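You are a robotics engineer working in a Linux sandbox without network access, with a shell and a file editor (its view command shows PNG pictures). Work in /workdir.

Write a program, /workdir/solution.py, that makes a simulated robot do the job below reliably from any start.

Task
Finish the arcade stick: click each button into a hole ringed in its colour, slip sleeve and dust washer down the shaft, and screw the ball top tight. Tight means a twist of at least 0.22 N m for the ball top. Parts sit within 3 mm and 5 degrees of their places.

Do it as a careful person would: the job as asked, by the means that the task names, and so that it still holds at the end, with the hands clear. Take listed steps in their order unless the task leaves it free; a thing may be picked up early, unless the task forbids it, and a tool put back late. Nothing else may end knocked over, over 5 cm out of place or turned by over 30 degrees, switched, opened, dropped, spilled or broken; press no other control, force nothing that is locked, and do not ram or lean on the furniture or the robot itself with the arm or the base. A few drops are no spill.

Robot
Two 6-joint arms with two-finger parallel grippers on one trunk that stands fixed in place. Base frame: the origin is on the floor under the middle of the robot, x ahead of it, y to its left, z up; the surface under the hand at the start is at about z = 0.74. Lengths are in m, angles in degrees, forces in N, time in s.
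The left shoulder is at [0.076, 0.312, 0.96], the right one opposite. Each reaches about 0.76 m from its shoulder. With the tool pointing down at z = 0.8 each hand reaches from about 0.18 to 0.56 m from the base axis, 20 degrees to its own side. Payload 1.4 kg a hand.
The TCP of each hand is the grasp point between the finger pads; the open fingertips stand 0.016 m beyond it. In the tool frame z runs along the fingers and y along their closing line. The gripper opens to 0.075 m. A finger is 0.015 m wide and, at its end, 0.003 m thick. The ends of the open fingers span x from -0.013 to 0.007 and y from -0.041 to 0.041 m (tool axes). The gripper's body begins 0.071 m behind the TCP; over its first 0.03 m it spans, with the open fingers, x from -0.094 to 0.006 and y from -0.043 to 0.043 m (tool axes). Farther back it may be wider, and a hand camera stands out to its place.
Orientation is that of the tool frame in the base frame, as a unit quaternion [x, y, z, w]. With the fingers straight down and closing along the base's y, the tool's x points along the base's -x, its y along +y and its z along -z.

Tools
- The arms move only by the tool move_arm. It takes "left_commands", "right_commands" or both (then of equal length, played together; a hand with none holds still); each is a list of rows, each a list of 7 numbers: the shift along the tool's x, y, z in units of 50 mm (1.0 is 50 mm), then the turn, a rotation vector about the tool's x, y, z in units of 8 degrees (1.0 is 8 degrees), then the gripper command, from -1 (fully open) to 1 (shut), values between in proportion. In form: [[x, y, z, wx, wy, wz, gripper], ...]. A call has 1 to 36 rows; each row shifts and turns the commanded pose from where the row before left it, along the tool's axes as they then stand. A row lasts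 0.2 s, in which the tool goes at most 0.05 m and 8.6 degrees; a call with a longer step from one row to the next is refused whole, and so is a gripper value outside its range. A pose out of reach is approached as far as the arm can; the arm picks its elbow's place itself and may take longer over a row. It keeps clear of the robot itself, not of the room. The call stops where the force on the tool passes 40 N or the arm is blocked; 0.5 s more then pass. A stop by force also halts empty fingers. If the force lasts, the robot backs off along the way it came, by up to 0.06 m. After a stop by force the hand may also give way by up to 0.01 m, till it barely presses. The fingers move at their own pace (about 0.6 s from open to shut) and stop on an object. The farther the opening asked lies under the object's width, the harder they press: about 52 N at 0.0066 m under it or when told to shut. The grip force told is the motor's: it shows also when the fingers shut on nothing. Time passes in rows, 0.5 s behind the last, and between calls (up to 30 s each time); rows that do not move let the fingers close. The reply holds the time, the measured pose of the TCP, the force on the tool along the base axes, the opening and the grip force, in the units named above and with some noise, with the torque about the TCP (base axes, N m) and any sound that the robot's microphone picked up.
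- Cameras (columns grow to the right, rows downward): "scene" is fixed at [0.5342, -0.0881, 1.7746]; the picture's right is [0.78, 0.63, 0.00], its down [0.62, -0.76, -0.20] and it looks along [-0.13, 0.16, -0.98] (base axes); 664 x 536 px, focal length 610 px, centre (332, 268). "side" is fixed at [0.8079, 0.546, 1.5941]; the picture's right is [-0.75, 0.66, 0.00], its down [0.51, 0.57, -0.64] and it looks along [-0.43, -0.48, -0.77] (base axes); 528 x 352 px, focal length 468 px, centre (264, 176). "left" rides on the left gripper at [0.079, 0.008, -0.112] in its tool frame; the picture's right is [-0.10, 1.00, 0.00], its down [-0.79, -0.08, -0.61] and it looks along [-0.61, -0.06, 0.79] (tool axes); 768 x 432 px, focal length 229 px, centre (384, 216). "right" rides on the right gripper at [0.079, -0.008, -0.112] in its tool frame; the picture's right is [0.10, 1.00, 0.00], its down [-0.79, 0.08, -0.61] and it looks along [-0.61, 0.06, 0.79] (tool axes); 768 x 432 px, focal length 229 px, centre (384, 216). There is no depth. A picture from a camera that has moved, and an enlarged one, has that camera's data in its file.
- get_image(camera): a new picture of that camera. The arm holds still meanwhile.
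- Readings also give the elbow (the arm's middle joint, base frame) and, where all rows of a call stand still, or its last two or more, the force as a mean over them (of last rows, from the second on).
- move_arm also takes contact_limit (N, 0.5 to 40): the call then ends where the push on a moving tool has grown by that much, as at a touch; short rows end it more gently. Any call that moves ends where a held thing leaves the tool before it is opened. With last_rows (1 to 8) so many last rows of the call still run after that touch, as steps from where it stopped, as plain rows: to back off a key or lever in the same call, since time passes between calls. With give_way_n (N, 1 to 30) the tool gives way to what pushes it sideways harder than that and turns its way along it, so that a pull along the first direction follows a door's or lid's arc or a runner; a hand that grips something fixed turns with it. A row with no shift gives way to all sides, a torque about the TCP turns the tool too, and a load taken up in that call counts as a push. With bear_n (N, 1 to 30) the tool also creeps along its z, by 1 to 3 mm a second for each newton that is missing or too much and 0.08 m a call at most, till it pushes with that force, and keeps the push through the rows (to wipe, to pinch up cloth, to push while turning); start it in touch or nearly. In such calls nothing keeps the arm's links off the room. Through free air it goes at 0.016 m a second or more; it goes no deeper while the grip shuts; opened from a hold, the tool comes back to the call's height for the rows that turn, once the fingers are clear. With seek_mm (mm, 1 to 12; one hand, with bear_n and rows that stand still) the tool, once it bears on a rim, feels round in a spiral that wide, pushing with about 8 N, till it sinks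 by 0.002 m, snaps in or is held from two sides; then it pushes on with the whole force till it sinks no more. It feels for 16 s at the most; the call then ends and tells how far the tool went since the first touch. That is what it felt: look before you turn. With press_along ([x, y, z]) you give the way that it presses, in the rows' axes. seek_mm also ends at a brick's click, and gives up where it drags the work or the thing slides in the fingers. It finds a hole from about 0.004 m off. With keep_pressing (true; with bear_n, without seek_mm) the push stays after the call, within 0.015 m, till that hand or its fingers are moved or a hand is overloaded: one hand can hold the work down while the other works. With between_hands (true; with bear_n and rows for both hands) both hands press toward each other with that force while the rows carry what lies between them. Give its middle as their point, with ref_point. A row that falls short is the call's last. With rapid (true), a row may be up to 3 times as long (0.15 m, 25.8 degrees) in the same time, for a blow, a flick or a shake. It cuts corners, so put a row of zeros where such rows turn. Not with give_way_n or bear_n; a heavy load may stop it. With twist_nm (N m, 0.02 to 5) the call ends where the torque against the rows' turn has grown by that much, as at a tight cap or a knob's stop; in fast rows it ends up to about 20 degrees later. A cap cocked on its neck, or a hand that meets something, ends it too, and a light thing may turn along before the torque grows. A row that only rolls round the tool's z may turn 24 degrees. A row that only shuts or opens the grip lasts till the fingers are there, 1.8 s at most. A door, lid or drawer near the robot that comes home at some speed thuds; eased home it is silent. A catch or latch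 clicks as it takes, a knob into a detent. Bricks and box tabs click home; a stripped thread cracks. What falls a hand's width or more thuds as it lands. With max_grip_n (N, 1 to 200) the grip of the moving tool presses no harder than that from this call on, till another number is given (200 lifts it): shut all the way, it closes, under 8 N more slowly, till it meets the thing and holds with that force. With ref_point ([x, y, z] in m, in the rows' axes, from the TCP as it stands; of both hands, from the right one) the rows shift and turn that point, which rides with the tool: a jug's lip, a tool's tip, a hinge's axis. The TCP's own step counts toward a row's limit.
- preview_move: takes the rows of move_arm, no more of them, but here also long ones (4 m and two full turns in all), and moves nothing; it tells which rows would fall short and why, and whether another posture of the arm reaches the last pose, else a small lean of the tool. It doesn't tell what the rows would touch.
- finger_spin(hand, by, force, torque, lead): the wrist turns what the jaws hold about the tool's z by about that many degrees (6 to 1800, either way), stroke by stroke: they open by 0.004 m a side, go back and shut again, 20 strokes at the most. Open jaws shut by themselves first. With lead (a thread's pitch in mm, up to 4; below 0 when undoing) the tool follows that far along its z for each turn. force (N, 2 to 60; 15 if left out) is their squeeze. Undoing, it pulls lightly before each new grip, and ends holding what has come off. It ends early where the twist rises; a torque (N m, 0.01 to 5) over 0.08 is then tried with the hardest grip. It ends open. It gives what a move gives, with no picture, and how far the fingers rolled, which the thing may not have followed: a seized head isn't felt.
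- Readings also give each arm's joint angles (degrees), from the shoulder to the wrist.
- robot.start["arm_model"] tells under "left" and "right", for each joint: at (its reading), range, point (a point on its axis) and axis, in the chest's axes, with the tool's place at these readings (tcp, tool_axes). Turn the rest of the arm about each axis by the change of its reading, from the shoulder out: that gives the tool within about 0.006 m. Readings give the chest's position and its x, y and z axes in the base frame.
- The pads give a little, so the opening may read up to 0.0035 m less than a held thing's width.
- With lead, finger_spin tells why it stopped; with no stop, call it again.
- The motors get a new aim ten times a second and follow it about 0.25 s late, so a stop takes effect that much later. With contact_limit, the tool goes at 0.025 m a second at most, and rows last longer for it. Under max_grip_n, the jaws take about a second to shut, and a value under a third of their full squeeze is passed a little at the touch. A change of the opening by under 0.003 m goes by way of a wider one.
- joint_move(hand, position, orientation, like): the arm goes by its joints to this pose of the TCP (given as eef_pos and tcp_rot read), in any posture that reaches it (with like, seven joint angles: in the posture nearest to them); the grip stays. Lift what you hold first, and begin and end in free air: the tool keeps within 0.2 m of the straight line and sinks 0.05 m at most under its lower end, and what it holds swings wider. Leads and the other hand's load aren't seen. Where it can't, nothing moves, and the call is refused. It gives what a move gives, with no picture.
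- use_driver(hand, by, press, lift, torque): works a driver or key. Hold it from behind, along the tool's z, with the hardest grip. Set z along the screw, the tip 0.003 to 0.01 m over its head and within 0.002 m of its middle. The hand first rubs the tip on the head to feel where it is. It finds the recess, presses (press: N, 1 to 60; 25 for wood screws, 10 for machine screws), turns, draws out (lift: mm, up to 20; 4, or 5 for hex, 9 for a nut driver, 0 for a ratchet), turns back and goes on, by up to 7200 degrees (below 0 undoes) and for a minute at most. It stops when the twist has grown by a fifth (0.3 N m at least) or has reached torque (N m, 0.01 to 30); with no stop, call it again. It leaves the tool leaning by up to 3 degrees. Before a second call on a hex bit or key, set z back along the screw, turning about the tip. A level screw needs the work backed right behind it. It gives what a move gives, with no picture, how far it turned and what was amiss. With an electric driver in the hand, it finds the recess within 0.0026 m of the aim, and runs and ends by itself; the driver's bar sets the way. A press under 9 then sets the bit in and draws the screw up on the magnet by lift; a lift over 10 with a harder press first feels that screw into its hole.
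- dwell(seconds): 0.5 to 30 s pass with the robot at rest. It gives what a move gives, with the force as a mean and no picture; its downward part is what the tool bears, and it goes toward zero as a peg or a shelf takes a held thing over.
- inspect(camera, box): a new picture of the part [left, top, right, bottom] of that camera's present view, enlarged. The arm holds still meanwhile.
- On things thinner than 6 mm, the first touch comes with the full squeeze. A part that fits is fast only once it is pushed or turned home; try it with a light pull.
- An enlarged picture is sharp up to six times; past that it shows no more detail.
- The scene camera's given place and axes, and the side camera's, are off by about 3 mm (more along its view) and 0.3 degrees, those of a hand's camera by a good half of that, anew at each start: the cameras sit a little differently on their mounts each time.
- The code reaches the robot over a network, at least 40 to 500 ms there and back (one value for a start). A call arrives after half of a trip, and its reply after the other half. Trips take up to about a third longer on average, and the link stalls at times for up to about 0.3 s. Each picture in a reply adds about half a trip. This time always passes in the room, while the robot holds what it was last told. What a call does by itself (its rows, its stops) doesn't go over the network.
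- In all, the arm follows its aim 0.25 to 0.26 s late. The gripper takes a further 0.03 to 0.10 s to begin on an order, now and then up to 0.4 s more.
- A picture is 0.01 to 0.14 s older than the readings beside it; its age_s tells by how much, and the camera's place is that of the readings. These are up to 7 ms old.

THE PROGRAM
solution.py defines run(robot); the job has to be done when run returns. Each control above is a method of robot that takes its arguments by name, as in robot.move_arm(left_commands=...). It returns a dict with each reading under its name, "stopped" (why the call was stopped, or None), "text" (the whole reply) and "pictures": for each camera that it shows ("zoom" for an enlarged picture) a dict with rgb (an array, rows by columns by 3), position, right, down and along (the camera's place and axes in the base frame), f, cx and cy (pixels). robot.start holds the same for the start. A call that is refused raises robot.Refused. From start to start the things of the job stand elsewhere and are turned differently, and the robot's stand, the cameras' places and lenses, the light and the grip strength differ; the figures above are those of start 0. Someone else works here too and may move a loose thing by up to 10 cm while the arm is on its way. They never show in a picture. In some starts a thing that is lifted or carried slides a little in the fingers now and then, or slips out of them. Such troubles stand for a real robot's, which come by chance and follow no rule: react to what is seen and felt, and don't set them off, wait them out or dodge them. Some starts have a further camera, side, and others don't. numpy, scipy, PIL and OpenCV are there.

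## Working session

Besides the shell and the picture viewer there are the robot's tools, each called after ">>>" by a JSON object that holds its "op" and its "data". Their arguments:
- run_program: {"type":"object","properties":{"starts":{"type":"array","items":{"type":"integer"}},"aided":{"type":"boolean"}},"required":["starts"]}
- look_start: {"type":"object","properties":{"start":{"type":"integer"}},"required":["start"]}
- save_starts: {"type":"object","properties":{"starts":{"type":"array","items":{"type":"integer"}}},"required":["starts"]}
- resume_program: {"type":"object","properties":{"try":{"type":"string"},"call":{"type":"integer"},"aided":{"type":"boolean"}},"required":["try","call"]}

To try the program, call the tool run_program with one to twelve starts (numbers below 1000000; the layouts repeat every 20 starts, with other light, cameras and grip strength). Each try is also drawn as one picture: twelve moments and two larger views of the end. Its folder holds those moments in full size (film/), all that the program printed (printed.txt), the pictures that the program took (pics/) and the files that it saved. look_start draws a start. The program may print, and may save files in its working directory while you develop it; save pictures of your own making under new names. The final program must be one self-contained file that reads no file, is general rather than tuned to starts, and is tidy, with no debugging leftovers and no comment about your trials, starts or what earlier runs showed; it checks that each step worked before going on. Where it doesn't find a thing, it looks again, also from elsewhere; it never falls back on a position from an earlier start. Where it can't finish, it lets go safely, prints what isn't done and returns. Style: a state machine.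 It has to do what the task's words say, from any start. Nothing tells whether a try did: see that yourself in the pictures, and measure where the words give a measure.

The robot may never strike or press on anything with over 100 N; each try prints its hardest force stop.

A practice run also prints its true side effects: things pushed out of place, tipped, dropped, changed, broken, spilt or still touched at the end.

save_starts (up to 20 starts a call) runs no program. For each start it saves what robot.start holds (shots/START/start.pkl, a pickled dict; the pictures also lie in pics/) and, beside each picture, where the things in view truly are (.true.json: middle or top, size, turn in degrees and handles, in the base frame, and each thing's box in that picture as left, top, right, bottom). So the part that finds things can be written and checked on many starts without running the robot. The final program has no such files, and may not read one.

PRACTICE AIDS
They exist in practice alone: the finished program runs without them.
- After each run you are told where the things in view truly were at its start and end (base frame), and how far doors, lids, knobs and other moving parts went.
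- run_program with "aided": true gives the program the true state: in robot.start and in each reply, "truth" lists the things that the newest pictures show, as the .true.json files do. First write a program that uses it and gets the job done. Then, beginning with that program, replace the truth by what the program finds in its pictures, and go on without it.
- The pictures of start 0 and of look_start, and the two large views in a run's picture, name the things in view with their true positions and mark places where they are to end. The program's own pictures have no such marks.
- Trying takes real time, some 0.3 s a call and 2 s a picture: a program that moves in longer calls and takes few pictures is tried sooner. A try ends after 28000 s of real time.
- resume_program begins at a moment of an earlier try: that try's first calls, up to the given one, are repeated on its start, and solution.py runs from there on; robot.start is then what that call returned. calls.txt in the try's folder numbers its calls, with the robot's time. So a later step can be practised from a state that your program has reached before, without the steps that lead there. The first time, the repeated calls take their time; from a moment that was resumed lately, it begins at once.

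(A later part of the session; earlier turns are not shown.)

```bash
cd /workdir && ls && cat mk.sh && wc -l src/*.py && cat src/c_job.py
```

```text
__pycache__
dv.py
exp0.py
geo0.py
lg.py
lib0.py
mk.sh
mont.py
pics
runs
shots
solution.py
sor0.py
src
src_bak1
src_bak2
src_bak3
src_bak4
st.py
st2.py
st3.py
st4.py
st5.py
st6.py
start0
sub.py
t1.py
t10.py
t11.py
t12.py
t2.py
t20.py
t21.py
t22.py
t23.py
t24.pkl
t24.py
t25.py
t26.py
t27.py
t28.py
t29.py
t3.py
t30.py
t31.py
t32.py
t4.py
t5.py
t6.py
t7.py
t8.py
t9.py
tr.sh
v.png
v_walls.png
vis0.py
#!/bin/bash
# usage: mk.sh [extra dev file] | mk.sh final
cd /workdir
if [ "$1" = final ]; then cat src/a_vision.py src/b_hand.py src/c_job.py > solution.py; else cat src/a_vision.py src/b_hand.py src/c_job.py src/z_dev.py $1 > solution.py; fi
python -c "import solution" && wc -l solution.py
  544 src/a_vision.py
  245 src/b_hand.py
  654 src/c_job.py
    2 src/x1.py
   25 src/x2.py
   28 src/x3.py
   29 src/x4.py
    2 src/x5.py
    8 src/x6.py
   34 src/x7.py
  113 src/z_dev.py
 1684 total


# ---------------------------------------------------------------------------------- the job

@dataclass(eq=False)
class Part:
    """A loose part and its pose in the case frame."""
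    kind: Kind
    pose: np.ndarray

    @property
    def centre(self):
        return apply(self.pose, middle(self.kind))

    @property
    def grip_point(self):
        return apply(self.pose, UP * self.kind.grip_z)


@dataclass(eq=False)
class Seat:
    """Where a part goes. Its foot is lined up at the height gate, within tolerance, and let go at release."""
    kind: Kind
    point: np.ndarray
    gate: float
    release: float
    tolerance: float
    hole: Hole = None


BUTTON_SEATS = [Seat(BUTTONS[hole.colour], hole.centre, 3, -8, 1.1, hole) for hole in HOLES]
SHAFT_SEATS = [Seat(SLEEVE, SHAFT, SHAFT_TOP + 2.5, 13, 0.8),
               Seat(WASHER, SHAFT, SLEEVE.height + 3.5, 8, 0.9),
               Seat(BALL, SHAFT, SHAFT_TOP + 2.5, SHAFT_TOP - 4, 0.7)]
HOOK_OFFSET, HOOK_TIP = -2.6, 14
TIGHTENING_TORQUE = 0.36
SETBACKS_PER_SEAT, SETBACKS_IN_ALL = 7, 30


def box_distance(points, centre, half):
    out = np.abs(points - centre) - half
    return np.linalg.norm(np.maximum(out, 0), axis=1) + np.minimum(out.max(1), 0)


def post_distance(points, centre, radius, half_height):
    flat = np.column_stack([np.linalg.norm((points - centre)[:, :2], axis=1), points[:, 2] - centre[2]])
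    return box_distance(flat, 0, np.array([radius, half_height]))


class Job:
    """The state machine. Each state is a method that returns the next state or raises Trouble."""

    def __init__(self, robot):
        self.robot = robot
        self.hands = [Hand(robot, side) for side in ("left", "right")]
        self.todo = BUTTON_SEATS + SHAFT_SEATS
        self.begun = {}  # seats to which a part has been carried, done or not, with the hand and its lean
        self.pressed = set()
        self.loose, self.misses, self.searched = [], [], False
        self.setbacks, self.tries = Counter(), 0
        self.hand = self.part = self.seat = None
        self.held = None  # the held part's pose in the tool's frame
        self.lean = self.swing = 0.0
        self.ball_height, self.free_torques = 0.0, []
        found = find_case(View(robot.start["pictures"]["scene"]), [])
        self.set_case(found[0] if found else shift(STRAIGHT_AHEAD))

    def work(self, state):
        while state:
            try:
                state = state()
            except (Trouble, self.robot.Refused) as trouble:
                print(f"Setback in {state.__name__}: {trouble}")
                self.setbacks[self.seat] += 1
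                state = self.after_setback(state)

    def after_setback(self, state):
        last_resorts = {self.put_back: self.retreat, self.retreat: self.finish, self.finish: self.report}
        return last_resorts.get(state, self.retreat if self.held is None else self.put_back)

    def set_case(self, case):
        self.case = case
        for hand in self.hands:
            hand.base = inverse(case)
            hand.pose = hand.told

    @property
    def filled(self):
        """The holes in which a button sits or may sit."""
        return [seat.hole for seat in self.begun if seat.hole and (seat is not self.seat or self.held is None)]

    # ------------------------------------------------------------------ seeing

    def look(self, slack_mm, slack_deg, afresh=False):
        """Takes a picture with the working hand and corrects its pose by the rings, where they show."""
        hand = self.hand
        view = hand.picture()
        fingers = view.hidden
        if self.held is not None:
            kind, pose = self.seat.kind, inverse(hand.eye) @ self.held
            view.hidden = lambda points: fingers(points) | behind_part(points, np.zeros(3), kind, pose, 1.5)
        guess = inverse(view.pose) @ vote_case(view) if afresh else inverse(hand.camera)
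        fit = fit_panel(view, guess, self.filled, inverse(hand.eye)[:3, 3], slack_mm, slack_deg)
        view.hidden = fingers
        hand.located = fit is not None
        if fit and afresh:
            self.set_case(view.pose @ guess)
        if fit:
            hand.pose = inverse(hand.eye @ fit.pose)
        return view

    def locate(self, slack_mm=3, slack_deg=1):
        """Finds the hand's pose at a place from which the rings have to show."""
        for search in ((slack_mm, slack_deg), (10, 3), (8, 3, True)):
            self.look(*search)
            if self.hand.located:
                return
        raise Trouble("the rings can't be made out")

    def close_up(self, point, radius):
        """An enlarged picture of a place, in which the fingers and the case hide what lies behind them."""
        hand = self.hand
        view = hand.picture(apply(inverse(hand.pose), point), radius)
        fingers, camera = view.hidden, hand.camera
        view.hidden = lambda points: fingers(points) | behind_case(apply(camera, points), camera[:3, 3])
        return view

    def see_part(self, slack_mm):
        """Corrects the pose of the part that is to be picked up."""
        hand, part = self.hand, self.part
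        view = self.close_up(part.centre, 22 + slack_mm)
        fit = fit_part(view, part.kind, inverse(hand.camera) @ part.pose, slack_mm, 2)
        if not fit:
            self.misses.append(part.pose[:3, 3])
            raise Trouble(f"the {part.kind.name} isn't where it was seen")
        part.pose = hand.camera @ fit.pose

    def feel_held(self):
        if self.held is not None and self.hand.opening < self.seat.kind.width - 6:
            self.held = None
            raise Trouble(f"the {self.seat.kind.name} has slipped out of the fingers")

    def see_held(self):
        """Measures how the part sits in the fingers."""
        hand, kind = self.hand, self.seat.kind
        self.feel_held()
        view = hand.picture(apply(self.held, middle(kind)), 25)
        best = None
        for slack_mm, slack_deg in ((3, 3), (8, 15)):
            fit = fit_part(view, kind, inverse(hand.eye) @ self.held, slack_mm, 0.01 if kind is BALL else slack_deg)
            if fit and (not best or fit.share > best.share):
                best = fit
            if best and best.share > 0.75:
                break
        if not best:
            raise Trouble(f"the {kind.name} can't be made out in the fingers")
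        self.held = hand.eye @ best.pose

    def see_placed(self, height):
        """The height of the part's foot on its seat's axis, near an expected one, or None if it isn't there."""
        kind, point = self.seat.kind, self.seat.point
        guess = shift(point + UP * height)
        view, camera = self.close_up(apply(guess, middle(kind)), 28), self.hand.camera
        fit = fit_part(view, kind, inverse(camera) @ guess, 4, 0.01 if kind is BALL else 2)
        if not fit:
            return None
        rise = UP * kind.grip_z if self.seat.hole else middle(kind)
        eye, sight = camera[:3, 3], apply(camera @ fit.pose, rise) - camera[:3, 3]
        nearest = eye + sight * ((point - eye)[:2] @ sight[:2]) / (sight[:2] @ sight[:2]) - point
        return nearest[2] - rise[2] if length(nearest[:2]) < 2.5 else None

    def wanted(self, kind):
        """How many more loose parts of a kind there have to be."""
        return (sum(seat.kind is kind and seat not in self.begun for seat in self.todo)
                - sum(part.kind is kind for part in self.loose))

    def collect(self, views):
        """Adds the likeliest sightings of the parts that are still wanted to the loose ones."""
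        def doubt(point):
            return 0.2 * ((ground(point) == 0) + sum(length(point - miss) < 15 for miss in self.misses))
        for kind in filter(self.wanted, KINDS):
            sightings = [(score - doubt(point), point)
                         for view, case in views for score, point in find_loose(view, case, kind, self.filled)]
            for score, point in sorted(sightings, key=lambda sighting: -sighting[0]):
                part = Part(kind, shift(point))
                apart = all(length(part.centre - other.centre) > 0.6 * other.kind.width for other in self.loose)
                if score > 0.25 and apart and self.wanted(kind):
                    self.loose.append(part)

    # ------------------------------------------------------------------ moving

    def beside_board(self, hand, x, y, z, heading):
        """A pose beyond the hand's own end of the board, with x and z in the base frame."""
        return hand.base @ frame(tool_rotation(hand.sign * heading, 5), (x, self.case[1, 3] + hand.sign * y, z))

    def park(self, hand):
        if not hand.parked:
            goal = self.beside_board(hand, 255, 390, 960, 0)
            hand.parked = hand.go(raised(hand.pose, goal[2, 3] - 55), goal)

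    def posts(self):
        """What stands up from the panel and the board: centre, radius and half height of each."""
        ball_on = SHAFT_SEATS[-1] in self.begun and self.held is None
        posts = [(SHAFT, 7, SHAFT_TOP + 30 * ball_on)] + [(hole.centre, hole.radius, 8) for hole in self.filled]
        return posts + [(part.centre, part.kind.width / 2, part.kind.height / 2 + 2)
                        for part in self.loose if part is not self.part]

    def travel(self, goal, opening=None):
        """Goes up, across and down, just high enough for the fingers and their load to pass over everything."""
        hand = self.hand
        way = np.linspace(hand.pose[:3, 3], goal[:3, 3], 25)
        tops = [centre[2] + half for centre, radius, half in self.posts()
                if np.linalg.norm((way - centre)[:, :2], axis=1).min() < radius + 45]
        height = max(tops + [4]) + 11 + (18 if self.held is None else length(self.held[:3, 3]) + 3)
        arrived = hand.go(raised(hand.pose, height), raised(goal, height), goal,
                          opening=opening, pace=35 if self.held is None else 25)
        self.feel_held()
        if not arrived or length(hand.lag()) > MOST_LAG:
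            raise Trouble("the hand didn't get through")

    def take_up(self, hand):
        """Makes a hand the working one: the other is parked, its camera measured and its pose found."""
        for other in self.hands:
            if other is not hand:
                self.park(other)
        fresh = hand.parked or hand is not self.hand
        self.hand = hand
        for place in ((245, 400, 850, 20), (215, 385, 835, 35), (270, 420, 885, 10)):
            if not hand.calibrated:
                hand.go(self.beside_board(hand, *place))
                hand.calibrate()
        if not hand.calibrated:
            raise Trouble(f"the {hand.side} fingertips can't be made out")
        if fresh:
            x, y, z = ((-50, 110, 110), (-70, 70, 140), (-20, 150, 130))[sum(self.setbacks.values()) % 3]
            point = np.array([x, y * hand.sign - 40, z], float)
            self.travel(frame(tool_rotation(hand.heading(point), 20), point))
            self.locate(8, 3)

    def clearance(self, pose, opening):
        """How far the gripper stays from the case, the shaft and the other parts."""
        points = apply(pose, gripper_points(opening))
        distances = [box_distance(points, UP * -30, np.append(CASE_HALF, 30))]
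        return min(distance.min() for distance in distances + [post_distance(points, *post) for post in self.posts()])

    def grasp_pose(self, swing):
        rotation = tool_rotation(self.hand.heading(self.part.centre) + swing, self.lean)
        return placed(rotation, self.part.kind.pad, self.part.grip_point)

    def best_swing(self):
        """The turn of the hand about the upright that leaves the most room round the part."""
        kind = self.part.kind

        def cost(swing):
            pose = self.grasp_pose(swing)
            room = self.clearance(pose, kind.width + 2 * kind.gap)
            return max(6 - room, 0) + abs(swing) / 40 + max(LEAST_BEND - self.hand.bend(shift(UP * 30) @ pose), 0)
        return min(range(-90, 91, 10), key=cost)

    @staticmethod
    def least_lean(hand, part, seat):
        """The least lean of the fingers with which the arm reaches both the part and its seat, or None."""
        places = [(part.grip_point + UP * 30, 0), (seat.point + UP * (seat.gate + seat.kind.grip_z + 12), 0)]
        if seat.kind is BALL:
            places += [(seat.point + UP * 45, swing) for swing in (-45, 45)]
        for lean in range(10, 47):
            if all(hand.bend(placed(tool_rotation(hand.heading(point) + swing, lean), seat.kind.pad, point))
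                   >= LEAST_BEND - max(lean - 30, 0) for point, swing in places):
                return lean
        return None

    def ways(self, seats):
        """Pairs seats with loose parts so that the arms stretch least: hand, part, seat and lean of each pair."""
        efforts, ways = np.full((len(seats), len(self.loose)), 1e6), {}
        for (row, seat), (column, part), hand in product(enumerate(seats), enumerate(self.loose), self.hands):
            lean = self.least_lean(hand, part, seat) if part.kind is seat.kind else None
            if lean is not None:
                effort = lean ** 2 + 150 * (part.centre[1] * hand.sign < 0) + length(part.centre - seat.point) ** 2 / 1000
                if effort < efforts[row, column]:
                    efforts[row, column], ways[row, column] = effort, (hand, part, seat, lean)
        return [ways[pair] for pair in zip(*linear_sum_assignment(efforts)) if pair in ways]

    def over_seat(self, tool_point, height, swing=0):
        """The tool's pose that has a point of it at a height over the seat, turned about the upright."""
        rotation = tool_rotation(self.hand.heading(self.seat.point) + swing, self.lean)
        return placed(rotation, tool_point, self.seat.point + UP * height)

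    def held_pose(self, foot):
        """The tool's pose that has the held part upright with its foot at a point."""
        rotation = tool_rotation(self.hand.heading(foot), self.lean)
        axis = rotation @ self.held[:3, 2]
        rotation = turn(unit(np.cross(axis, UP)) * angle_between(axis, UP)) @ rotation
< truncated lines 367-397 >
        closing = (inverse(self.seat_frame()) @ self.hand.pose)[:3, 1]
        start = np.degrees(np.arctan2(-closing[0], closing[1]))
        poses = [self.over_seat(BALL.pad, height + BALL.grip_z, swing)
                 for swing in np.linspace(start, end, int(abs(end - start) / 33) + 2)[1:]]
        return self.hand.go(*poses, pace=10, pivot=BALL.pad, **options)

    def let_go_of_ball(self):
        """Opens the fingers wide and measures how high the ball is on the shaft."""
        self.hand.grip(BALL.width + 28)
        self.held = None
        self.locate()
        height = self.see_placed(self.ball_height)
        if height is None:
            raise Trouble("the ball top isn't on the shaft")
        self.ball_height = height

    def grip_ball(self, swing, force):
        self.stroke(self.ball_height - 2, swing)
        self.hand.trim()
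        self.hand.grip(0, max_grip_n=force)
        if abs(self.hand.opening - BALL.width + 1) > 3:
            raise Trouble("the grip missed the ball top")

    def done(self):
        self.todo.remove(self.seat)
        return self.plan

    # ------------------------------------------------------------------ states: finding and fetching

    def survey(self):
        """Finds the case and the loose parts with the fixed cameras, with the hands out of the way."""
        for hand in self.hands:
            self.park(hand)
        self.loose, self.searched = [], False
        for camera in [name for name in ("scene", "side") if name in self.robot.start["pictures"]]:
            view = View(self.robot.get_image(camera=camera)["pictures"][camera])
            found = find_case(view, self.filled)
            if not found:
                continue
            if not self.loose:
                self.set_case(found[0])
            tiles = [zoomed(self.robot, camera, view.focal, view.centre, view.size, apply(found[1], (0, y, BOARD_Z)), 170)
                     for y in (-225, 0, 225)]
            self.collect([(tile, found[1]) for tile in tiles])
            if not any(map(self.wanted, KINDS)):
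                break
        return self.plan

    def search(self):
        """Looks for what the fixed cameras don't show with the hand cameras, over both ends of the board."""
        self.searched = True
        for hand in filter(lambda _: any(map(self.wanted, KINDS)), self.hands):
            self.take_up(hand)
            views = []
            for x, y in ((-70, 120), (-70, 250), (-10, 190)):
                self.travel(frame(tool_rotation(0, 15), (x, y * hand.sign, 100)), opening=75)
                views.append((self.look(8, 3), inverse(hand.camera)))
            self.collect(views)
        return self.plan

    def plan(self):
        """Chooses the next seat, the part for it and the hand. The buttons come first, in any order."""
        if [hand for hand in self.hands if hand.heard("pop")]:
            self.todo = BUTTON_SEATS + [seat for seat in self.todo if not seat.hole]
            raise Trouble("a button has popped up, so all have to be pressed again")
        hopeful = [seat for seat in self.todo if self.setbacks[seat] < SETBACKS_PER_SEAT]
        seats = [seat for seat in hopeful if seat.hole] or [seat for seat in self.todo if not seat.hole][:1]
        if not seats or seats[0] not in hopeful or sum(self.setbacks.values()) >= SETBACKS_IN_ALL:
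            return self.finish
        self.tries = 0
        self.seat = min(seats, key=lambda seat: seat not in self.begun)
        if self.seat in self.begun:
            hand, self.lean = self.begun[self.seat]
            self.take_up(hand)
            return self.revisit
        ways = self.ways(seats)
        if not ways and not self.searched:
            return self.search
        if not ways:
            raise Trouble(f"no {self.seat.kind.name} is in sight and in reach")
        hand, self.part, self.seat, self.lean = min(
            ways, key=lambda way: (self.setbacks[way[2]], way[0] is not self.hand, way[1].centre[0]))
        self.take_up(hand)
        return self.gauge if self.seat.kind is BALL else self.approach

    def gauge(self):
        """Swings the empty hand over the shaft, to learn the part of its error that turns with the wrist."""
        hand, height, sightings = self.hand, SHAFT_TOP + 10, []
        self.travel(self.over_seat(BALL.pad, height + BALL.grip_z), opening=BALL.width + 28)
        for side in (1, -1):
            self.stroke(height, side * self.stroke_reach())
            self.locate(5, 1.5)
            sightings.append(np.column_stack([hand.told[:3, :2], hand.offset]))
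        change, seen = sightings[0] - sightings[1], hand.pose
        hand.skew[:2] += np.linalg.lstsq(change[:, :2], change[:, 2], rcond=None)[0]
        hand.pose = seen
        self.stroke(height, 0)
        return self.approach

    def approach(self):
        part, kind = self.part, self.part.kind
        self.swing = self.best_swing()
        for room in (110, 30) if ground(part.centre) == TABLE_Z else (30,):
            hover = shift(UP * (kind.height - kind.grip_z + room)) @ self.grasp_pose(self.swing)
            self.travel(hover, kind.width + 2 * kind.gap)
            self.look(6, 2)
            self.see_part(14)
        return self.grasp

    def grasp(self):
        hand, part, kind = self.hand, self.part, self.part.kind
        stages = [(0, 1.3 if kind is WASHER else 2.5)]
        if not self.seat.hole:
            stages.insert(0, (kind.height - kind.grip_z + 9, 6))
        for height, tolerance in stages:
            for step in range(6):
                hand.nudge(shift(UP * height) @ self.grasp_pose(self.swing), kind.pad, 0.9 if step else 1.0)
                self.see_part(4)
                miss = apply(hand.pose, kind.pad) - part.grip_point - UP * height
                if length(miss[:2]) < 2.4 and abs(miss[2]) < tolerance:
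                    break
            else:
                if length(miss) > tolerance + 2.5:
                    raise Trouble(f"the fingers don't get round the {kind.name}")
        hand.grip(0, max_grip_n=200)
        if abs(hand.opening - kind.width + 1) > 3:
            raise Trouble(f"the grip missed the {kind.name}")
        self.held = inverse(hand.pose) @ shift(part.pose[:3, 3])
        self.held[1, 3] -= apply(self.held, UP * kind.grip_z)[1]
        self.loose.remove(part)
        self.begun[self.seat] = hand, self.lean
        return self.carry

    def carry(self):
        self.travel(self.held_pose(self.seat.point + UP * (14 if self.seat.hole else SHAFT_TOP + 12)))
        self.see_held()
        return self.line_up

    # ------------------------------------------------------------------ states: fitting

    def line_up(self):
        seat, checked = self.seat, False
        outward, tip = (HOOK_OFFSET, HOOK_TIP) if seat.kind is WASHER else (0, 0)

        def there(step):
            miss = self.foot() - (outward, 0, seat.gate)
            return length(miss[:2]) < seat.tolerance + 0.05 * step and -5 < miss[2] < 2.5
        for step in range(20):
            self.locate()
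            if not checked and there(step):
                self.see_held()
                checked = True
            if there(step):
                return self.hook if seat.kind is WASHER else self.insert
            foot = self.foot()
            caution = 8 if length(foot[:2] - (outward, 0)) > 3.5 else 0.3 * max(foot[2] - seat.gate - 10, 0)
            self.steer(outward, seat.gate + caution, tip)
        return self.back_off

    def hook(self):
        """Lowers the near edge of the tipped washer's hole beside the sleeve and slides the rest over it."""
        self.steer(2 * HOOK_OFFSET, SLEEVE.height - 3, HOOK_TIP, 1.0)
        for _ in range(7):
            self.locate()
            outward, aside, height = self.foot()
            if height < SLEEVE.height - 3.5:
                return self.insert
            if outward > 2.2:
                break
            self.hand.push(self.seat_frame()[:3, :3] @ (2.2, -aside, -1.2), pace=2)
        return self.back_off

    def insert(self):
        seat = self.seat
        for step in range(8):
            height = self.foot()[2]
            if height < seat.release + 2.5:
                return self.drop_in if seat.hole else self.start_thread if seat.kind is BALL else self.let_down
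            if self.hand.lag()[2] > 7:
                break
            self.steer(0, max(height - (10 if step else 7.5), seat.release), gain=1.0)
            self.locate()
        return self.back_off

    def back_off(self):
        """Lifts a part that has met a rim and comes down on the seat anew, with the joints' friction as before."""
        self.tries += 1
        if self.tries > 8:
            raise Trouble(f"the {self.seat.kind.name} doesn't go on")
        self.hand.go(*(self.held_pose(self.seat.point + UP * (self.seat.gate + room)) for room in (26, 11)), pace=8)
        self.see_held()
        return self.line_up

    def drop_in(self):
        """Lets the button drop into its hole. Opened wider or lower, the fingers would wedge between its neighbours."""
        self.hand.grip(self.seat.kind.width + 3.5)
        self.held = None
        return self.press

    def press(self):
        """Clicks the button home with the shut fingertips, which slide on it the more they lean."""
        hand, tip = self.hand, TIP - (1 + self.lean / 12, 0, 0)
        hand.go(self.over_seat(tip, 26), pace=12)
        hand.grip(0)
        self.locate()
        hand.nudge(self.over_seat(tip, 12), tip, 1.0)
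        clicked = False
        for depth in (20, 10, 10):
            miss = (self.seat.point - apply(hand.pose, tip))[:2]
            if not clicked and length(miss) < 7:
                hand.push((*miss, -depth), pace=4)
                clicked = hand.heard("snap")
        hand.go(self.over_seat(tip, 30), opening=45, pace=15)
        self.locate()
        height, again = self.see_placed(SEATED_Z), self.seat in self.pressed
        self.pressed.add(self.seat)
        if not (clicked or again) or height is None or height > SEATED_Z + (2.5 if clicked else 0.7):
            raise Trouble(f"the {self.seat.kind.name} hasn't clicked in")
        return self.done()

    def let_down(self):
        """Lets the sleeve or the washer slide the rest of the way and checks that it lies on the panel."""
        hand, kind = self.hand, self.seat.kind
        hand.grip(kind.width + 10)
        self.held = None
        hand.push(UP * 30, pace=15)
        self.locate()
        height = self.see_placed(0)
        if height is None or height > 2.5:
            raise Trouble(f"the {kind.name} isn't down on the panel")
        return self.done()

    def start_thread(self):
        """Gives the ball its first turn and tries with a light pull whether the thread has taken."""
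        self.ball_height = SHAFT_TOP - 3
        self.stroke(self.ball_height - 4, -self.stroke_reach(), twist_nm=0.2)
        self.feel_held()
        if self.comes_loose(13):
            return self.back_off
        self.hand.push(UP * self.hand.lag()[2])
        self.let_go_of_ball()
        self.tries = 0
        return self.screw

    def screw(self):
        """One stroke down the thread, with a light grip. The ball is home when the twist rises near the shoulder."""
        reach = self.stroke_reach()
        self.grip_ball(reach, 15)
        free = self.stroke(self.ball_height - 4, -reach, twist_nm=0.2)
        if free and self.ball_height > SHOULDER_TOP + 1.5:
            self.free_torques.append(self.hand.torque[2])
        self.let_go_of_ball()
        self.tries += 1
        turns = self.tries * reach / 180
        if self.ball_height < SHOULDER_TOP + 1.5 and (not free or turns > 9):
            return self.tighten
        if turns > 12:
            raise Trouble("the ball top doesn't run down its thread")
        return self.screw

    def tighten(self):
        """Turns the ball on in small steps till the wrist bears the torque, over and above its own friction."""
        hand, torques = self.hand, [0.0]
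        friction = np.clip(np.median(self.free_torques or [0.15]), 0, 0.25)
        self.grip_ball(30, 200)
        while len(torques) < 20 and np.mean(torques[-2:]) < TIGHTENING_TORQUE:
            hand.twist(-3, BALL.pad)
            torques.append(hand.torque[2] - friction)
        self.let_go_of_ball()
        if np.mean(torques[-2:]) < TIGHTENING_TORQUE or self.ball_height > SHOULDER_TOP + 1.5:
            raise Trouble("the ball top isn't tight")
        return self.done()

    # ------------------------------------------------------------------ states: recovering and ending

    def put_back(self):
        """Sets the held part down where it came from, or the sleeve, whose peg is easily missed, on the bare board."""
        hand = self.hand
        place = np.array([-10, 220 * hand.sign, BOARD_Z]) if self.seat.kind is SLEEVE else self.part.pose[:3, 3]
        if self.comes_loose(26):
            self.travel(self.held_pose(place + UP * 14))
            for height in (8, 3, -2):
                self.look(6, 2)
                hand.nudge(self.held_pose(place + UP * height), self.held[:3, 3])
            del self.begun[self.seat]
        return self.retreat

    def retreat(self):
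        """Lets go and lifts the hand clear, to look at everything anew."""
        hand, self.held = self.hand, None
        if hand and not hand.parked:
            hand.grip(min(hand.opening + 12, 75))
            hand.go(raised(hand.pose, 100), pace=20)
        return self.survey

    def revisit(self):
        """Looks at a seat at which a step broke off and goes on from what is found there."""
        seat, kind = self.seat, self.seat.kind
        self.travel(self.over_seat(kind.pad, seat.gate + kind.height + 15), opening=kind.width + 28)
        self.locate(5, 1.5)
        lowest = SEATED_Z if seat.hole else SHOULDER_TOP if kind is BALL else 0
        sightings = (self.see_placed(height) for height in np.arange(lowest, seat.gate - 3, 6))
        height = next((height for height in sightings if height is not None), None)
        if height is None:
            del self.begun[seat]
            return self.retreat
        if kind is BALL:
            self.ball_height = height
            return self.screw
        if seat.hole and height < seat.release + 2.5:
            return self.press
        if not seat.hole and height < 2.5:
            return self.done()
        self.part = Part(kind, shift(seat.point + UP * height))
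        self.loose.append(self.part)
        return self.approach

    def finish(self):
        for hand in self.hands:
            if not hand.parked:
                hand.grip(min(hand.opening + 12, 75))
                self.park(hand)
        return self.report

    def report(self):
        print("Not done: " + ", ".join(seat.kind.name for seat in self.todo) if self.todo else "The arcade stick is finished.")


def run(robot):
    job = Job(robot)
    job.work(job.survey)
```

```bash
cd /workdir && cat src/b_hand.py
```

```text
# ---------------------------------------------------------------------------------- hands

TIP = np.array([7.0, 0.0, 16.0])
LEAST_BEND = 48
MOST_LAG = 14


class Trouble(Exception):
    """A step didn't work."""


def tool_rotation(heading, lean):
    """Fingers down with a level closing line, their tips leaning toward the heading."""
    return turn(UP * heading) @ turn([0, -lean, 0]) @ np.diag([-1.0, 1.0, -1.0])


def placed(rotation, tool_point, target):
    """The pose of that rotation which brings a point of the tool to the target."""
    return frame(rotation, target - rotation @ tool_point)


def finger_thickness(z):
    return np.interp(z, (-50, -10, 16), (24, 7.5, 3))


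def gripper_points(opening):
    """Points on the skin of the fingers, the gripper's body and its camera, in the tool's frame."""
    points = [(x, y, -71) for x in (6, -44, -94) for y in (-43, 0, 43)]
    points += [(79 + x, y, -100) for x in (-15, 15) for y in (-22, 22)]
    for z in np.linspace(16, -56, 13):
        flank, thick = -4 - 0.78 * (16 - z), finger_thickness(z)
        points += [(x, side * (opening / 2 + y), z) for side in (-1, 1)
                   for x, y in ((7, 0), (7, thick), (flank / 2, thick / 2 + 2), (flank, 3))]
    return np.array(points, float)


class Hand:
    """One arm with its gripper and camera. Its poses are in the case frame.

    read is what the motors tell and aim what they were told, both in the base frame. The true tool
    lies off the reading by offset and tilt, and by skew, which turns with the wrist.
    """

    def __init__(self, robot, side):
        self.robot, self.side, self.sign = robot, side, 1 if side == "left" else -1
        self.base = np.eye(4)
        self.offset, self.tilt, self.skew = np.zeros(3), np.eye(3), np.zeros(3)
        self.sounds = set()
        self.take(robot.start)
        self.aim = self.read.copy()
        self.order = self.opening
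        self.mount = inverse(self.read) @ View(robot.start["pictures"][side]).pose
        self.eye = self.mount.copy()
        self.calibrated = self.located = self.parked = False
        self.wide = None

        model = robot.start["arm_model"][side]
        chest = frame(np.array(robot.start["chest axes"]).T, 1000 * np.array(robot.start["chest position"]))
        root, shoulder, _, elbow, wrist = apply(chest, 1000 * np.array(model["point"][:5]))
        self.root = np.append(root[:2], shoulder[2])
        self.shoulder_offset = length(shoulder - self.root)
        self.links = length(elbow - shoulder), length(wrist - elbow)
        self.wrist = apply(inverse(self.read), wrist)

    @property
    def told(self):
        return self.base @ self.read @ shift(self.skew)

    @property
    def pose(self):
        return frame(self.tilt @ self.told[:3, :3], self.told[:3, 3] + self.offset)

    @pose.setter
    def pose(self, seen):
        self.offset, self.tilt = seen[:3, 3] - self.told[:3, 3], seen[:3, :3] @ self.told[:3, :3].T

    @property
    def camera(self):
        return self.pose @ self.eye

    def take(self, reply):
        rotation = Rotation.from_quat(reply[self.side + "_tcp_rot"]).as_matrix()
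        self.read = frame(rotation, 1000 * np.array(reply[self.side + "_eef_pos"]))
        self.opening = 1000 * reply[self.side + "_grip_width"]
        self.torque = np.array(reply[self.side + "_torque"])
        for line in reply["text"].splitlines():
            if line.startswith("heard"):
                self.sounds.update(line.replace(",", " ").split()[1:])

    def heard(self, sound):
        """Whether there has been such a sound since this was last asked."""
        there = sound in self.sounds
        self.sounds.discard(sound)
        return there

    def heading(self, point):
        """The direction in which the arm stretches out to a point."""
        x, y, _ = point - apply(self.base, self.root)
        return np.degrees(np.arctan2(y, x))

    def bend(self, pose):
        """The elbow's bend at a tool pose. A nearly straight arm can't hold still."""
        x, y, z = apply(pose, self.wrist) - apply(self.base, self.root)
        upper, lower = self.links
        cosine = ((np.hypot(x, y) - self.shoulder_offset) ** 2 + z * z - upper ** 2 - lower ** 2) / (2 * upper * lower)
        return np.degrees(np.arccos(np.clip(cosine, -1, 1)))

    def rows_to(self, aim, pace, pivot=(0, 0, 0)):
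        """Rows that carry a point of the tool straight to where it is at the new aim."""
        start, way = self.aim, apply(aim, pivot) - apply(self.aim, pivot)
        swing = turn_vector(aim[:3, :3] @ start[:3, :3].T)
        count = int(max(length(way) / pace, length(swing) / 8)) + 1
        rows = []
        for share in np.arange(1, count + 1) / count:
            pose = placed(turn(swing * share) @ start[:3, :3], pivot, apply(start, pivot) + way * share)
            step, self.aim = inverse(self.aim) @ pose, pose
            rows += self.still_rows(1)
            rows[-1][:6] = (*(step[:3, 3] / 50).tolist(), *(turn_vector(step[:3, :3]) / 8).tolist())
        return rows

    def still_rows(self, count, opening=None):
        if opening is not None:
            self.order = opening
        return [[0.0] * 6 + [float(np.clip(1 - self.order / 37.5, -1, 1))] for _ in range(count)]

    def play(self, rows, **options):
        """Runs rows and tells whether all were carried out. If not, the aim is taken from the readings."""
        self.parked = False
        for first in range(0, len(rows), 36):
            reply = self.robot.move_arm(**{self.side + "_commands": rows[first:first + 36]}, **options)
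            self.take(reply)
            if reply["stopped"] or "out of reach" in reply["text"]:
                self.aim = self.read.copy()
                return False
        return True

    def aim_for(self, pose):
        return inverse(self.base) @ frame(self.tilt.T @ pose[:3, :3], pose[:3, 3] - self.offset) @ shift(-self.skew)

    def lag(self):
        """How far the tool is from its aim, in the case's axes."""
        return self.base[:3, :3] @ (self.read - self.aim)[:3, 3]

    def trim(self):
        """In free air, takes half of the lag for an error of the reckoned aim, so that none builds up."""
        self.aim = shift((self.read - self.aim)[:3, 3] / 2) @ self.aim

    def go(self, *poses, opening=None, pace=35, pivot=(0, 0, 0), **options):
        self.still_rows(0, opening)
        return self.play([row for pose in poses for row in self.rows_to(self.aim_for(pose), pace, pivot)], **options)

    def push(self, offset, pace=10):
        """Shifts the aim from where it is now."""
        return self.play(self.rows_to(shift(self.base[:3, :3].T @ offset) @ self.aim, pace))

    def twist(self, degrees, tool_point):
        """Turns the aim about the upright through a point of the tool and waits for the arm."""
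        aim = turn_about(apply(self.aim, tool_point + self.skew), UP * degrees) @ self.aim
        return self.play(self.rows_to(aim, 10, tool_point) + self.still_rows(2))

    def nudge(self, goal, tool_point, gain=0.9):
        """Adds what is missing to the goal to the aim, which overcomes the joints' friction step by step."""
        if length(self.lag()) > MOST_LAG:
            raise Trouble("something holds the hand up")
        to_base = self.base[:3, :3].T
        swing = turn_vector(goal[:3, :3] @ self.pose[:3, :3].T)
        miss = apply(goal, tool_point) - apply(self.pose, tool_point)
        aim = turn_about(apply(self.aim, tool_point), to_base @ swing * gain * (length(swing) > 0.8)) @ self.aim
        return self.play(self.rows_to(shift(to_base @ miss * gain) @ aim, 6, tool_point))

    def grip(self, opening, **options):
        self.play(self.still_rows(1, opening), **options)

    def picture(self, point=None, radius=None):
        """The camera's picture, or an enlarged one of what lies within a radius of a point of the tool's frame."""
        if point is None:
            view = View(self.robot.get_image(camera=self.side)["pictures"][self.side])
            self.wide = view.focal, view.centre, view.size
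        else:
            view = zoomed(self.robot, self.side, *self.wide, apply(inverse(self.eye), point), radius)
        self.read = view.pose @ inverse(self.mount)
        view.hidden = self.covers(self.opening)
        return view

    def covers(self, opening):
        """A test of which points of the camera's frame lie behind the fingers or the gripper's body."""
        eye = self.eye.copy()

        def hidden(points):
            sight = points @ eye[:3, :3].T
            share = (TIP[0] - eye[0, 3]) / np.minimum(sight[:, 0], -1e-6)
            _, y, z = (eye[:3, 3] + sight * share[:, None]).T
            out = np.abs(y) - opening / 2
            finger = (z < TIP[2] + 1.5) & (out > -0.4 - 0.1 * np.maximum(8 - z, 0)) & (out < finger_thickness(z) + 1.5)
            return (share < 1) & (finger | (z < -60))
        return hidden

    def calibrate(self):
        """Measures where the camera sits against the fingertips, which have to be over a bright ground."""
        self.picture()
        to_camera, sightings = inverse(self.mount), []
        for opening in (75, 20):
            self.grip(opening)
            view = self.picture(TIP, 45)
            for side in (-1, 1):
                tip = TIP + (0, side * (self.opening / 2 + 1.7), 0)
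                sightings.append((view, tip, find_fingertip(view, apply(to_camera, tip))))
        if any(pixel is None for _, _, pixel in sightings):
            return False
        result = least_squares(lambda offset: np.concatenate(
            [view.project(apply(to_camera, tip + offset)) - pixel for view, tip, pixel in sightings]), np.zeros(3))
        self.calibrated = np.abs(result.fun).max() < 1.6 and length(result.x) < 12
        if self.calibrated:
            self.eye = shift(-result.x) @ self.mount
        return self.calibrated


def zoomed(robot, camera, focal, centre, size, point, radius):
    """An enlarged picture of what lies within a radius of a point of the camera's frame."""
    half = size * np.clip(radius * focal / point[2] / size[1], 1 / 12, 1 / 2)
    pixel = np.clip(centre + focal * point[:2] / point[2], half, size - half)
    box = [int(round(value)) for value in (*(pixel - half), *(pixel + half))]
    return View(robot.inspect(camera=camera, box=box)["pictures"]["zoom"])


def find_fingertip(view, expected):
    """The pixel of the end of the dark finger that rises into the picture, before wood, near an expected point."""
    scale = view.focal / expected[2]
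    pixel = view.project(expected) + (0, 4 * scale)
    for reach in (12, 6):
        corner = np.maximum(pixel - reach * scale, 0).astype(int)
        (left, top), (right, bottom) = corner, (corner + 2 * reach * scale).astype(int)
        patch = cv2.GaussianBlur(view.rgb[top:bottom, left:right] @ np.float32([1, 0, -0.4]), (0, 0), 1)
        patch = np.clip(cv2.resize(patch, None, fx=4, fy=4, interpolation=cv2.INTER_CUBIC), 0, 255).astype(np.uint8)
        count, labels = cv2.connectedComponents(cv2.threshold(patch, 0, 1, cv2.THRESH_BINARY_INV + cv2.THRESH_OTSU)[1])
        along_bottom = np.bincount(labels[-1], minlength=count)
        along_bottom[0] = 0
        rows, columns = np.nonzero(labels == along_bottom.argmax())
        if not along_bottom.any() or rows.min() == 0:
            return None
        end = rows < rows.min() + 4 * 1.2 * scale
        pixel = corner + np.array([columns[end].mean() + 0.5, rows.min()]) / 4
    return pixel
```

```bash
cd /workdir && sed -n 360,402p src/c_job.py; cat src/z_dev.py; cat src/x7.py
```

```text
            found = find_case(view, self.filled)
            if not found:
                continue
            if not self.loose:
                self.set_case(found[0])
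            tiles = [zoomed(self.robot, camera, view.focal, view.centre, view.size, apply(found[1], (0, y, BOARD_Z)), 170)
                     for y in (-225, 0, 225)]
            self.collect([(tile, found[1]) for tile in tiles])
            if not any(map(self.wanted, KINDS)):
                break
        return self.plan

    def search(self):
        """Looks for what the fixed cameras don't show with the hand cameras, over both ends of the board."""
        self.searched = True
        for hand in filter(lambda _: any(map(self.wanted, KINDS)), self.hands):
            self.take_up(hand)
            views = []
            for x, y in ((-70, 120), (-70, 250), (-10, 190)):
                self.travel(frame(tool_rotation(0, 15), (x, y * hand.sign, 100)), opening=75)
                views.append((self.look(8, 3), inverse(hand.camera)))
            self.collect(views)
        return self.plan

    def plan(self):
        """Chooses the next seat, the part for it and the hand. The buttons come first, in any order."""
        if [hand for hand in self.hands if hand.heard("pop")]:
            self.todo = BUTTON_SEATS + [seat for seat in self.todo if not seat.hole]
            raise Trouble("a button has popped up, so all have to be pressed again")
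        hopeful = [seat for seat in self.todo if self.setbacks[seat] < SETBACKS_PER_SEAT]
        seats = [seat for seat in hopeful if seat.hole] or [seat for seat in self.todo if not seat.hole][:1]
        if not seats or seats[0] not in hopeful or sum(self.setbacks.values()) >= SETBACKS_IN_ALL:
            return self.finish
        self.tries = 0
        self.seat = min(seats, key=lambda seat: seat not in self.begun)
        if self.seat in self.begun:
            hand, self.lean = self.begun[self.seat]
            self.take_up(hand)
            return self.revisit
        ways = self.ways(seats)
        if not ways and not self.searched:
            return self.search
        if not ways:


# ======================= DEV HARNESS (not part of the final program) =======================
import pickle as _pk, time as _tm, traceback as _tb, os as _os
np.set_printoptions(suppress=True, linewidth=200, precision=2)
_LOG = []
_N = [0]
def _f(v): return '(' + ' '.join('%.1f' % x for x in v) + ')'
class _Rob:
    def __init__(s, r): s._r = r; s.start = r.start; s.Refused = r.Refused
    def __getattr__(s, name):
        fn = getattr(s._r, name)
        def call(**k):
            _N[0] += 1
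            r = fn(**k)
            for p in (r.get('pictures') or {}).values(): p['n'] = _N[0]; p['cam'] = k.get('camera')
            return r
        return call
_vi = View.__init__
def _vinit(s, p):
    _vi(s, p); s.n = p.get('n'); s.cam = p.get('cam'); s.meta = {k: v for k, v in p.items() if k != 'rgb'}
View.__init__ = _vinit
_JOB = [None]
def _ctx():
    j = _JOB[0]; h = j and j.hand
    return dict(eye=h and h.eye.copy(), opening=h and h.opening, held=j and j.held, pose=h and h.pose, filled=[i for i, x in enumerate(HOLES) if j and any(x is y for y in j.filled)])
_fp = fit_part
def fit_part(view, kind, guess, *a, **k):
    r = _fp(view, kind, guess, *a, **k); c = _ctx()
    _LOG.append(dict(t='part', n=view.n, cam=view.cam, meta=view.meta, kind=kind.name, guess=guess, a=a, k=k, r=r and tuple(r), **c))
    if view.cam in ('left', 'right') and not _QUIET[0]:
        print('    #%s fit %s' % (view.n, kind.name), r and '%.2f tool%s ax%s moved%s' % (r.share, _f(apply(c['eye'] @ r.pose, UP * kind.grip_z)), _f((c['eye'] @ r.pose)[:2, 2] * 57.3), _f(c['eye'][:3, :3] @ (apply(r.pose, middle(kind)) - apply(guess, middle(kind))))))
    return r
_QUIET = [False]
_fpan = fit_panel
def fit_panel(view, guess, filled, pivot, *a, **k):
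    r = _fpan(view, guess, filled, pivot, *a, **k); c = _ctx()
    _LOG.append(dict(t='panel', n=view.n, cam=view.cam, meta=view.meta, guess=guess, pivot=pivot, a=a, r=r and tuple(r), **c))
    j = _JOB[0]; ft = ''
    if r and j.held is not None: ft = ' FOOT' + _f((inverse(r.pose) @ inverse(c['eye']) @ j.held)[:3, 3] - j.seat.point) + _f((inverse(r.pose) @ inverse(c['eye']) @ j.held)[:2, 2] * 57.3)
    print('    #%s pnp' % view.n, r and '%d %.2f jump%s %.1f%s' % (r.count, r.share, _f(apply(inverse(r.pose), pivot) - apply(inverse(guess), pivot)), length(turn_vector(r.pose[:3, :3] @ guess[:3, :3].T)), ft))
    return r
_tk = Hand.take
def _take(s, r):
    _tk(s, r)
    if hasattr(s, 'aim'):
        extra = [l for l in r['text'].split('\n') if not l.startswith(('left_', 'right_', 'chest', 'time')) and 'allow a turn' not in l and l and 'of its own' not in l]
        q = r[s.side + '_joint angles']
        print('  #%d %.0fs %s at%s lag%s %.1f F%s Tz %.2f w %.1f elb %.0f' % (_N[0], r['time'], s.side[0], _f(s.pose[:3, 3]), _f(s.lag()), length(turn_vector(s.read[:3, :3] @ s.aim[:3, :3].T)), _f(r[s.side + '_contact_force']), s.torque[2], s.opening, q[3]), r['stopped'] or '', extra or '')
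Hand.take = _take
_cal = Hand.calibrate
def _calibrate(s):
    r = _cal(s); print('    calib', s.side, r, _f((s.mount - s.eye)[:3, 3])); return r
Hand.calibrate = _calibrate
_sp = Job.see_placed
def _see_placed(s, h):
    r = _sp(s, h); print('    placed', h, '->', r); return r
Job.see_placed = _see_placed
_KINDS = {k.name: k for k in [*BUTTONS.values(), SLEEVE, WASHER, BALL]}
_CONST = [*_KINDS.values(), *HOLES, *BUTTON_SEATS, *SHAFT_SEATS]
class _P(_pk.Pickler):
    def persistent_id(s, o):
        if isinstance(o, _Rob): return ('robot',)
        if isinstance(o, (tuple, Seat)):
            for i, c in enumerate(_CONST):
                if o is c: return ('const', i)
        if isinstance(o, type) and o.__name__ in ('Job', 'Hand', 'Part', 'Grasp', 'Seat'): return ('cls', o.__name__)
        if isinstance(o, View): return ('none',)
def _snap(job, name):
    _os.makedirs('snap', exist_ok=True)
    with open('snap/%04d.pkl' % _N[0], 'wb') as f: _P(f).dump((job, name))
def _load(path, rob):
    class U(_pk.Unpickler):
        def persistent_load(s, p): return rob if p[0] == 'robot' else _CONST[p[1]] if p[0] == 'const' else globals()[p[1]] if p[0] == 'cls' else None
    return U(open(path, 'rb')).load()
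def _wrap(name):
    fn = getattr(Job, name)
    def st(s):
        _JOB[0] = s
        try: _snap(s, name)
        except Exception as e: print('snap failed', e)
        print('== #%d %s' % (_N[0], name), s.seat and s.seat.kind.name, s.hand and s.hand.side, s.seat and _f(s.seat.point[:2]), 'lean', s.lean, 'swing', s.swing, 'tries', s.tries)
        r = fn(s)
        if name == 'gauge': print('    skew', s.hand.skew)
        if name in ('survey', 'search'): print('    case', s.case is not None and _f(s.case[:3, 3]), [(p.kind.name[:5], _f(p.pose[:3, 3]), round(angle_between(p.pose[:3, 2], UP))) for p in s.loose])
        return r
    st.__name__ = name
    setattr(Job, name, st)
_FIRST = Job.survey.__code__.co_firstlineno
for _name, _fn in list(vars(Job).items()):
    if hasattr(_fn, '__code__') and _fn.__code__.co_firstlineno >= _FIRST and _fn.__code__.co_argcount == 1: _wrap(_name)
_run = run
def run(robot):
    rob = _Rob(robot); t0 = _tm.time()
    try:
        if DEV.get('resume'):
            _N[0] = DEV['resume'][1]
            job, name = _load('/workdir/runs/%s/snap/%04d.pkl' % DEV['resume'], rob); _JOB[0] = job
            state = getattr(job, DEV.get('state', name))
            if 'hook' in DEV: state = DEV['hook'](job) or state
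            if hasattr(job, 'work'): job.work(state)
            else:
                while state: state = state()
        else:
            if 'init' in DEV:
                ini = Job.__init__
                def init(s, r): ini(s, r); DEV['init'](s)
                Job.__init__ = init
            _run(rob)
    except Exception: print(_tb.format_exc())
    finally:
        _pk.dump(_LOG, open('log.pkl', 'wb')); print('END calls', _N[0], 'wall %.0f' % (_tm.time() - t0)); print('\n' * 3000)
DEV = {}
# injected faults: blind fixed cameras for two kinds, one forced Trouble per kind while holding, one after letting go, wrong case pose
_keep = [BUTTON_SEATS[0], BUTTON_SEATS[8]]
def _init(j):
    j.todo = _keep + SHAFT_SEATS
DEV['init'] = _init
_col = Job.collect
def _collect(s, views):
    _col(s, views)
    if views[0][0].cam in ('scene', 'side'):
        s.loose = [p for p in s.loose if p.kind not in (SLEEVE, BUTTONS['white'])]
Job.collect = _collect
_once = set()
def _fault(name, pred=lambda s: True, after=False):
    fn = getattr(Job, name)
    def st(s):
        key = (name, s.seat.kind.name)
        if key not in _once and pred(s):
            _once.add(key)
            if after: fn(s)
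            raise Trouble('INJECTED')
        return fn(s)
    st.__name__ = name
    setattr(Job, name, st)
_fault('line_up', after=True)
_fault('drop_in', lambda s: s.seat is _keep[0], after=True)
_fault('screw', lambda s: s.tries == 3)
_ca = Job.carry
def _carry(s):
    r = _ca(s)
    if 'case' not in _once and s.seat is _keep[1]:
        _once.add('case'); s.set_case(s.case @ frame(turn(UP * 12), (-35, 85, 0)))
    return r
_carry.__name__ = 'carry'
Job.carry = _carry
```

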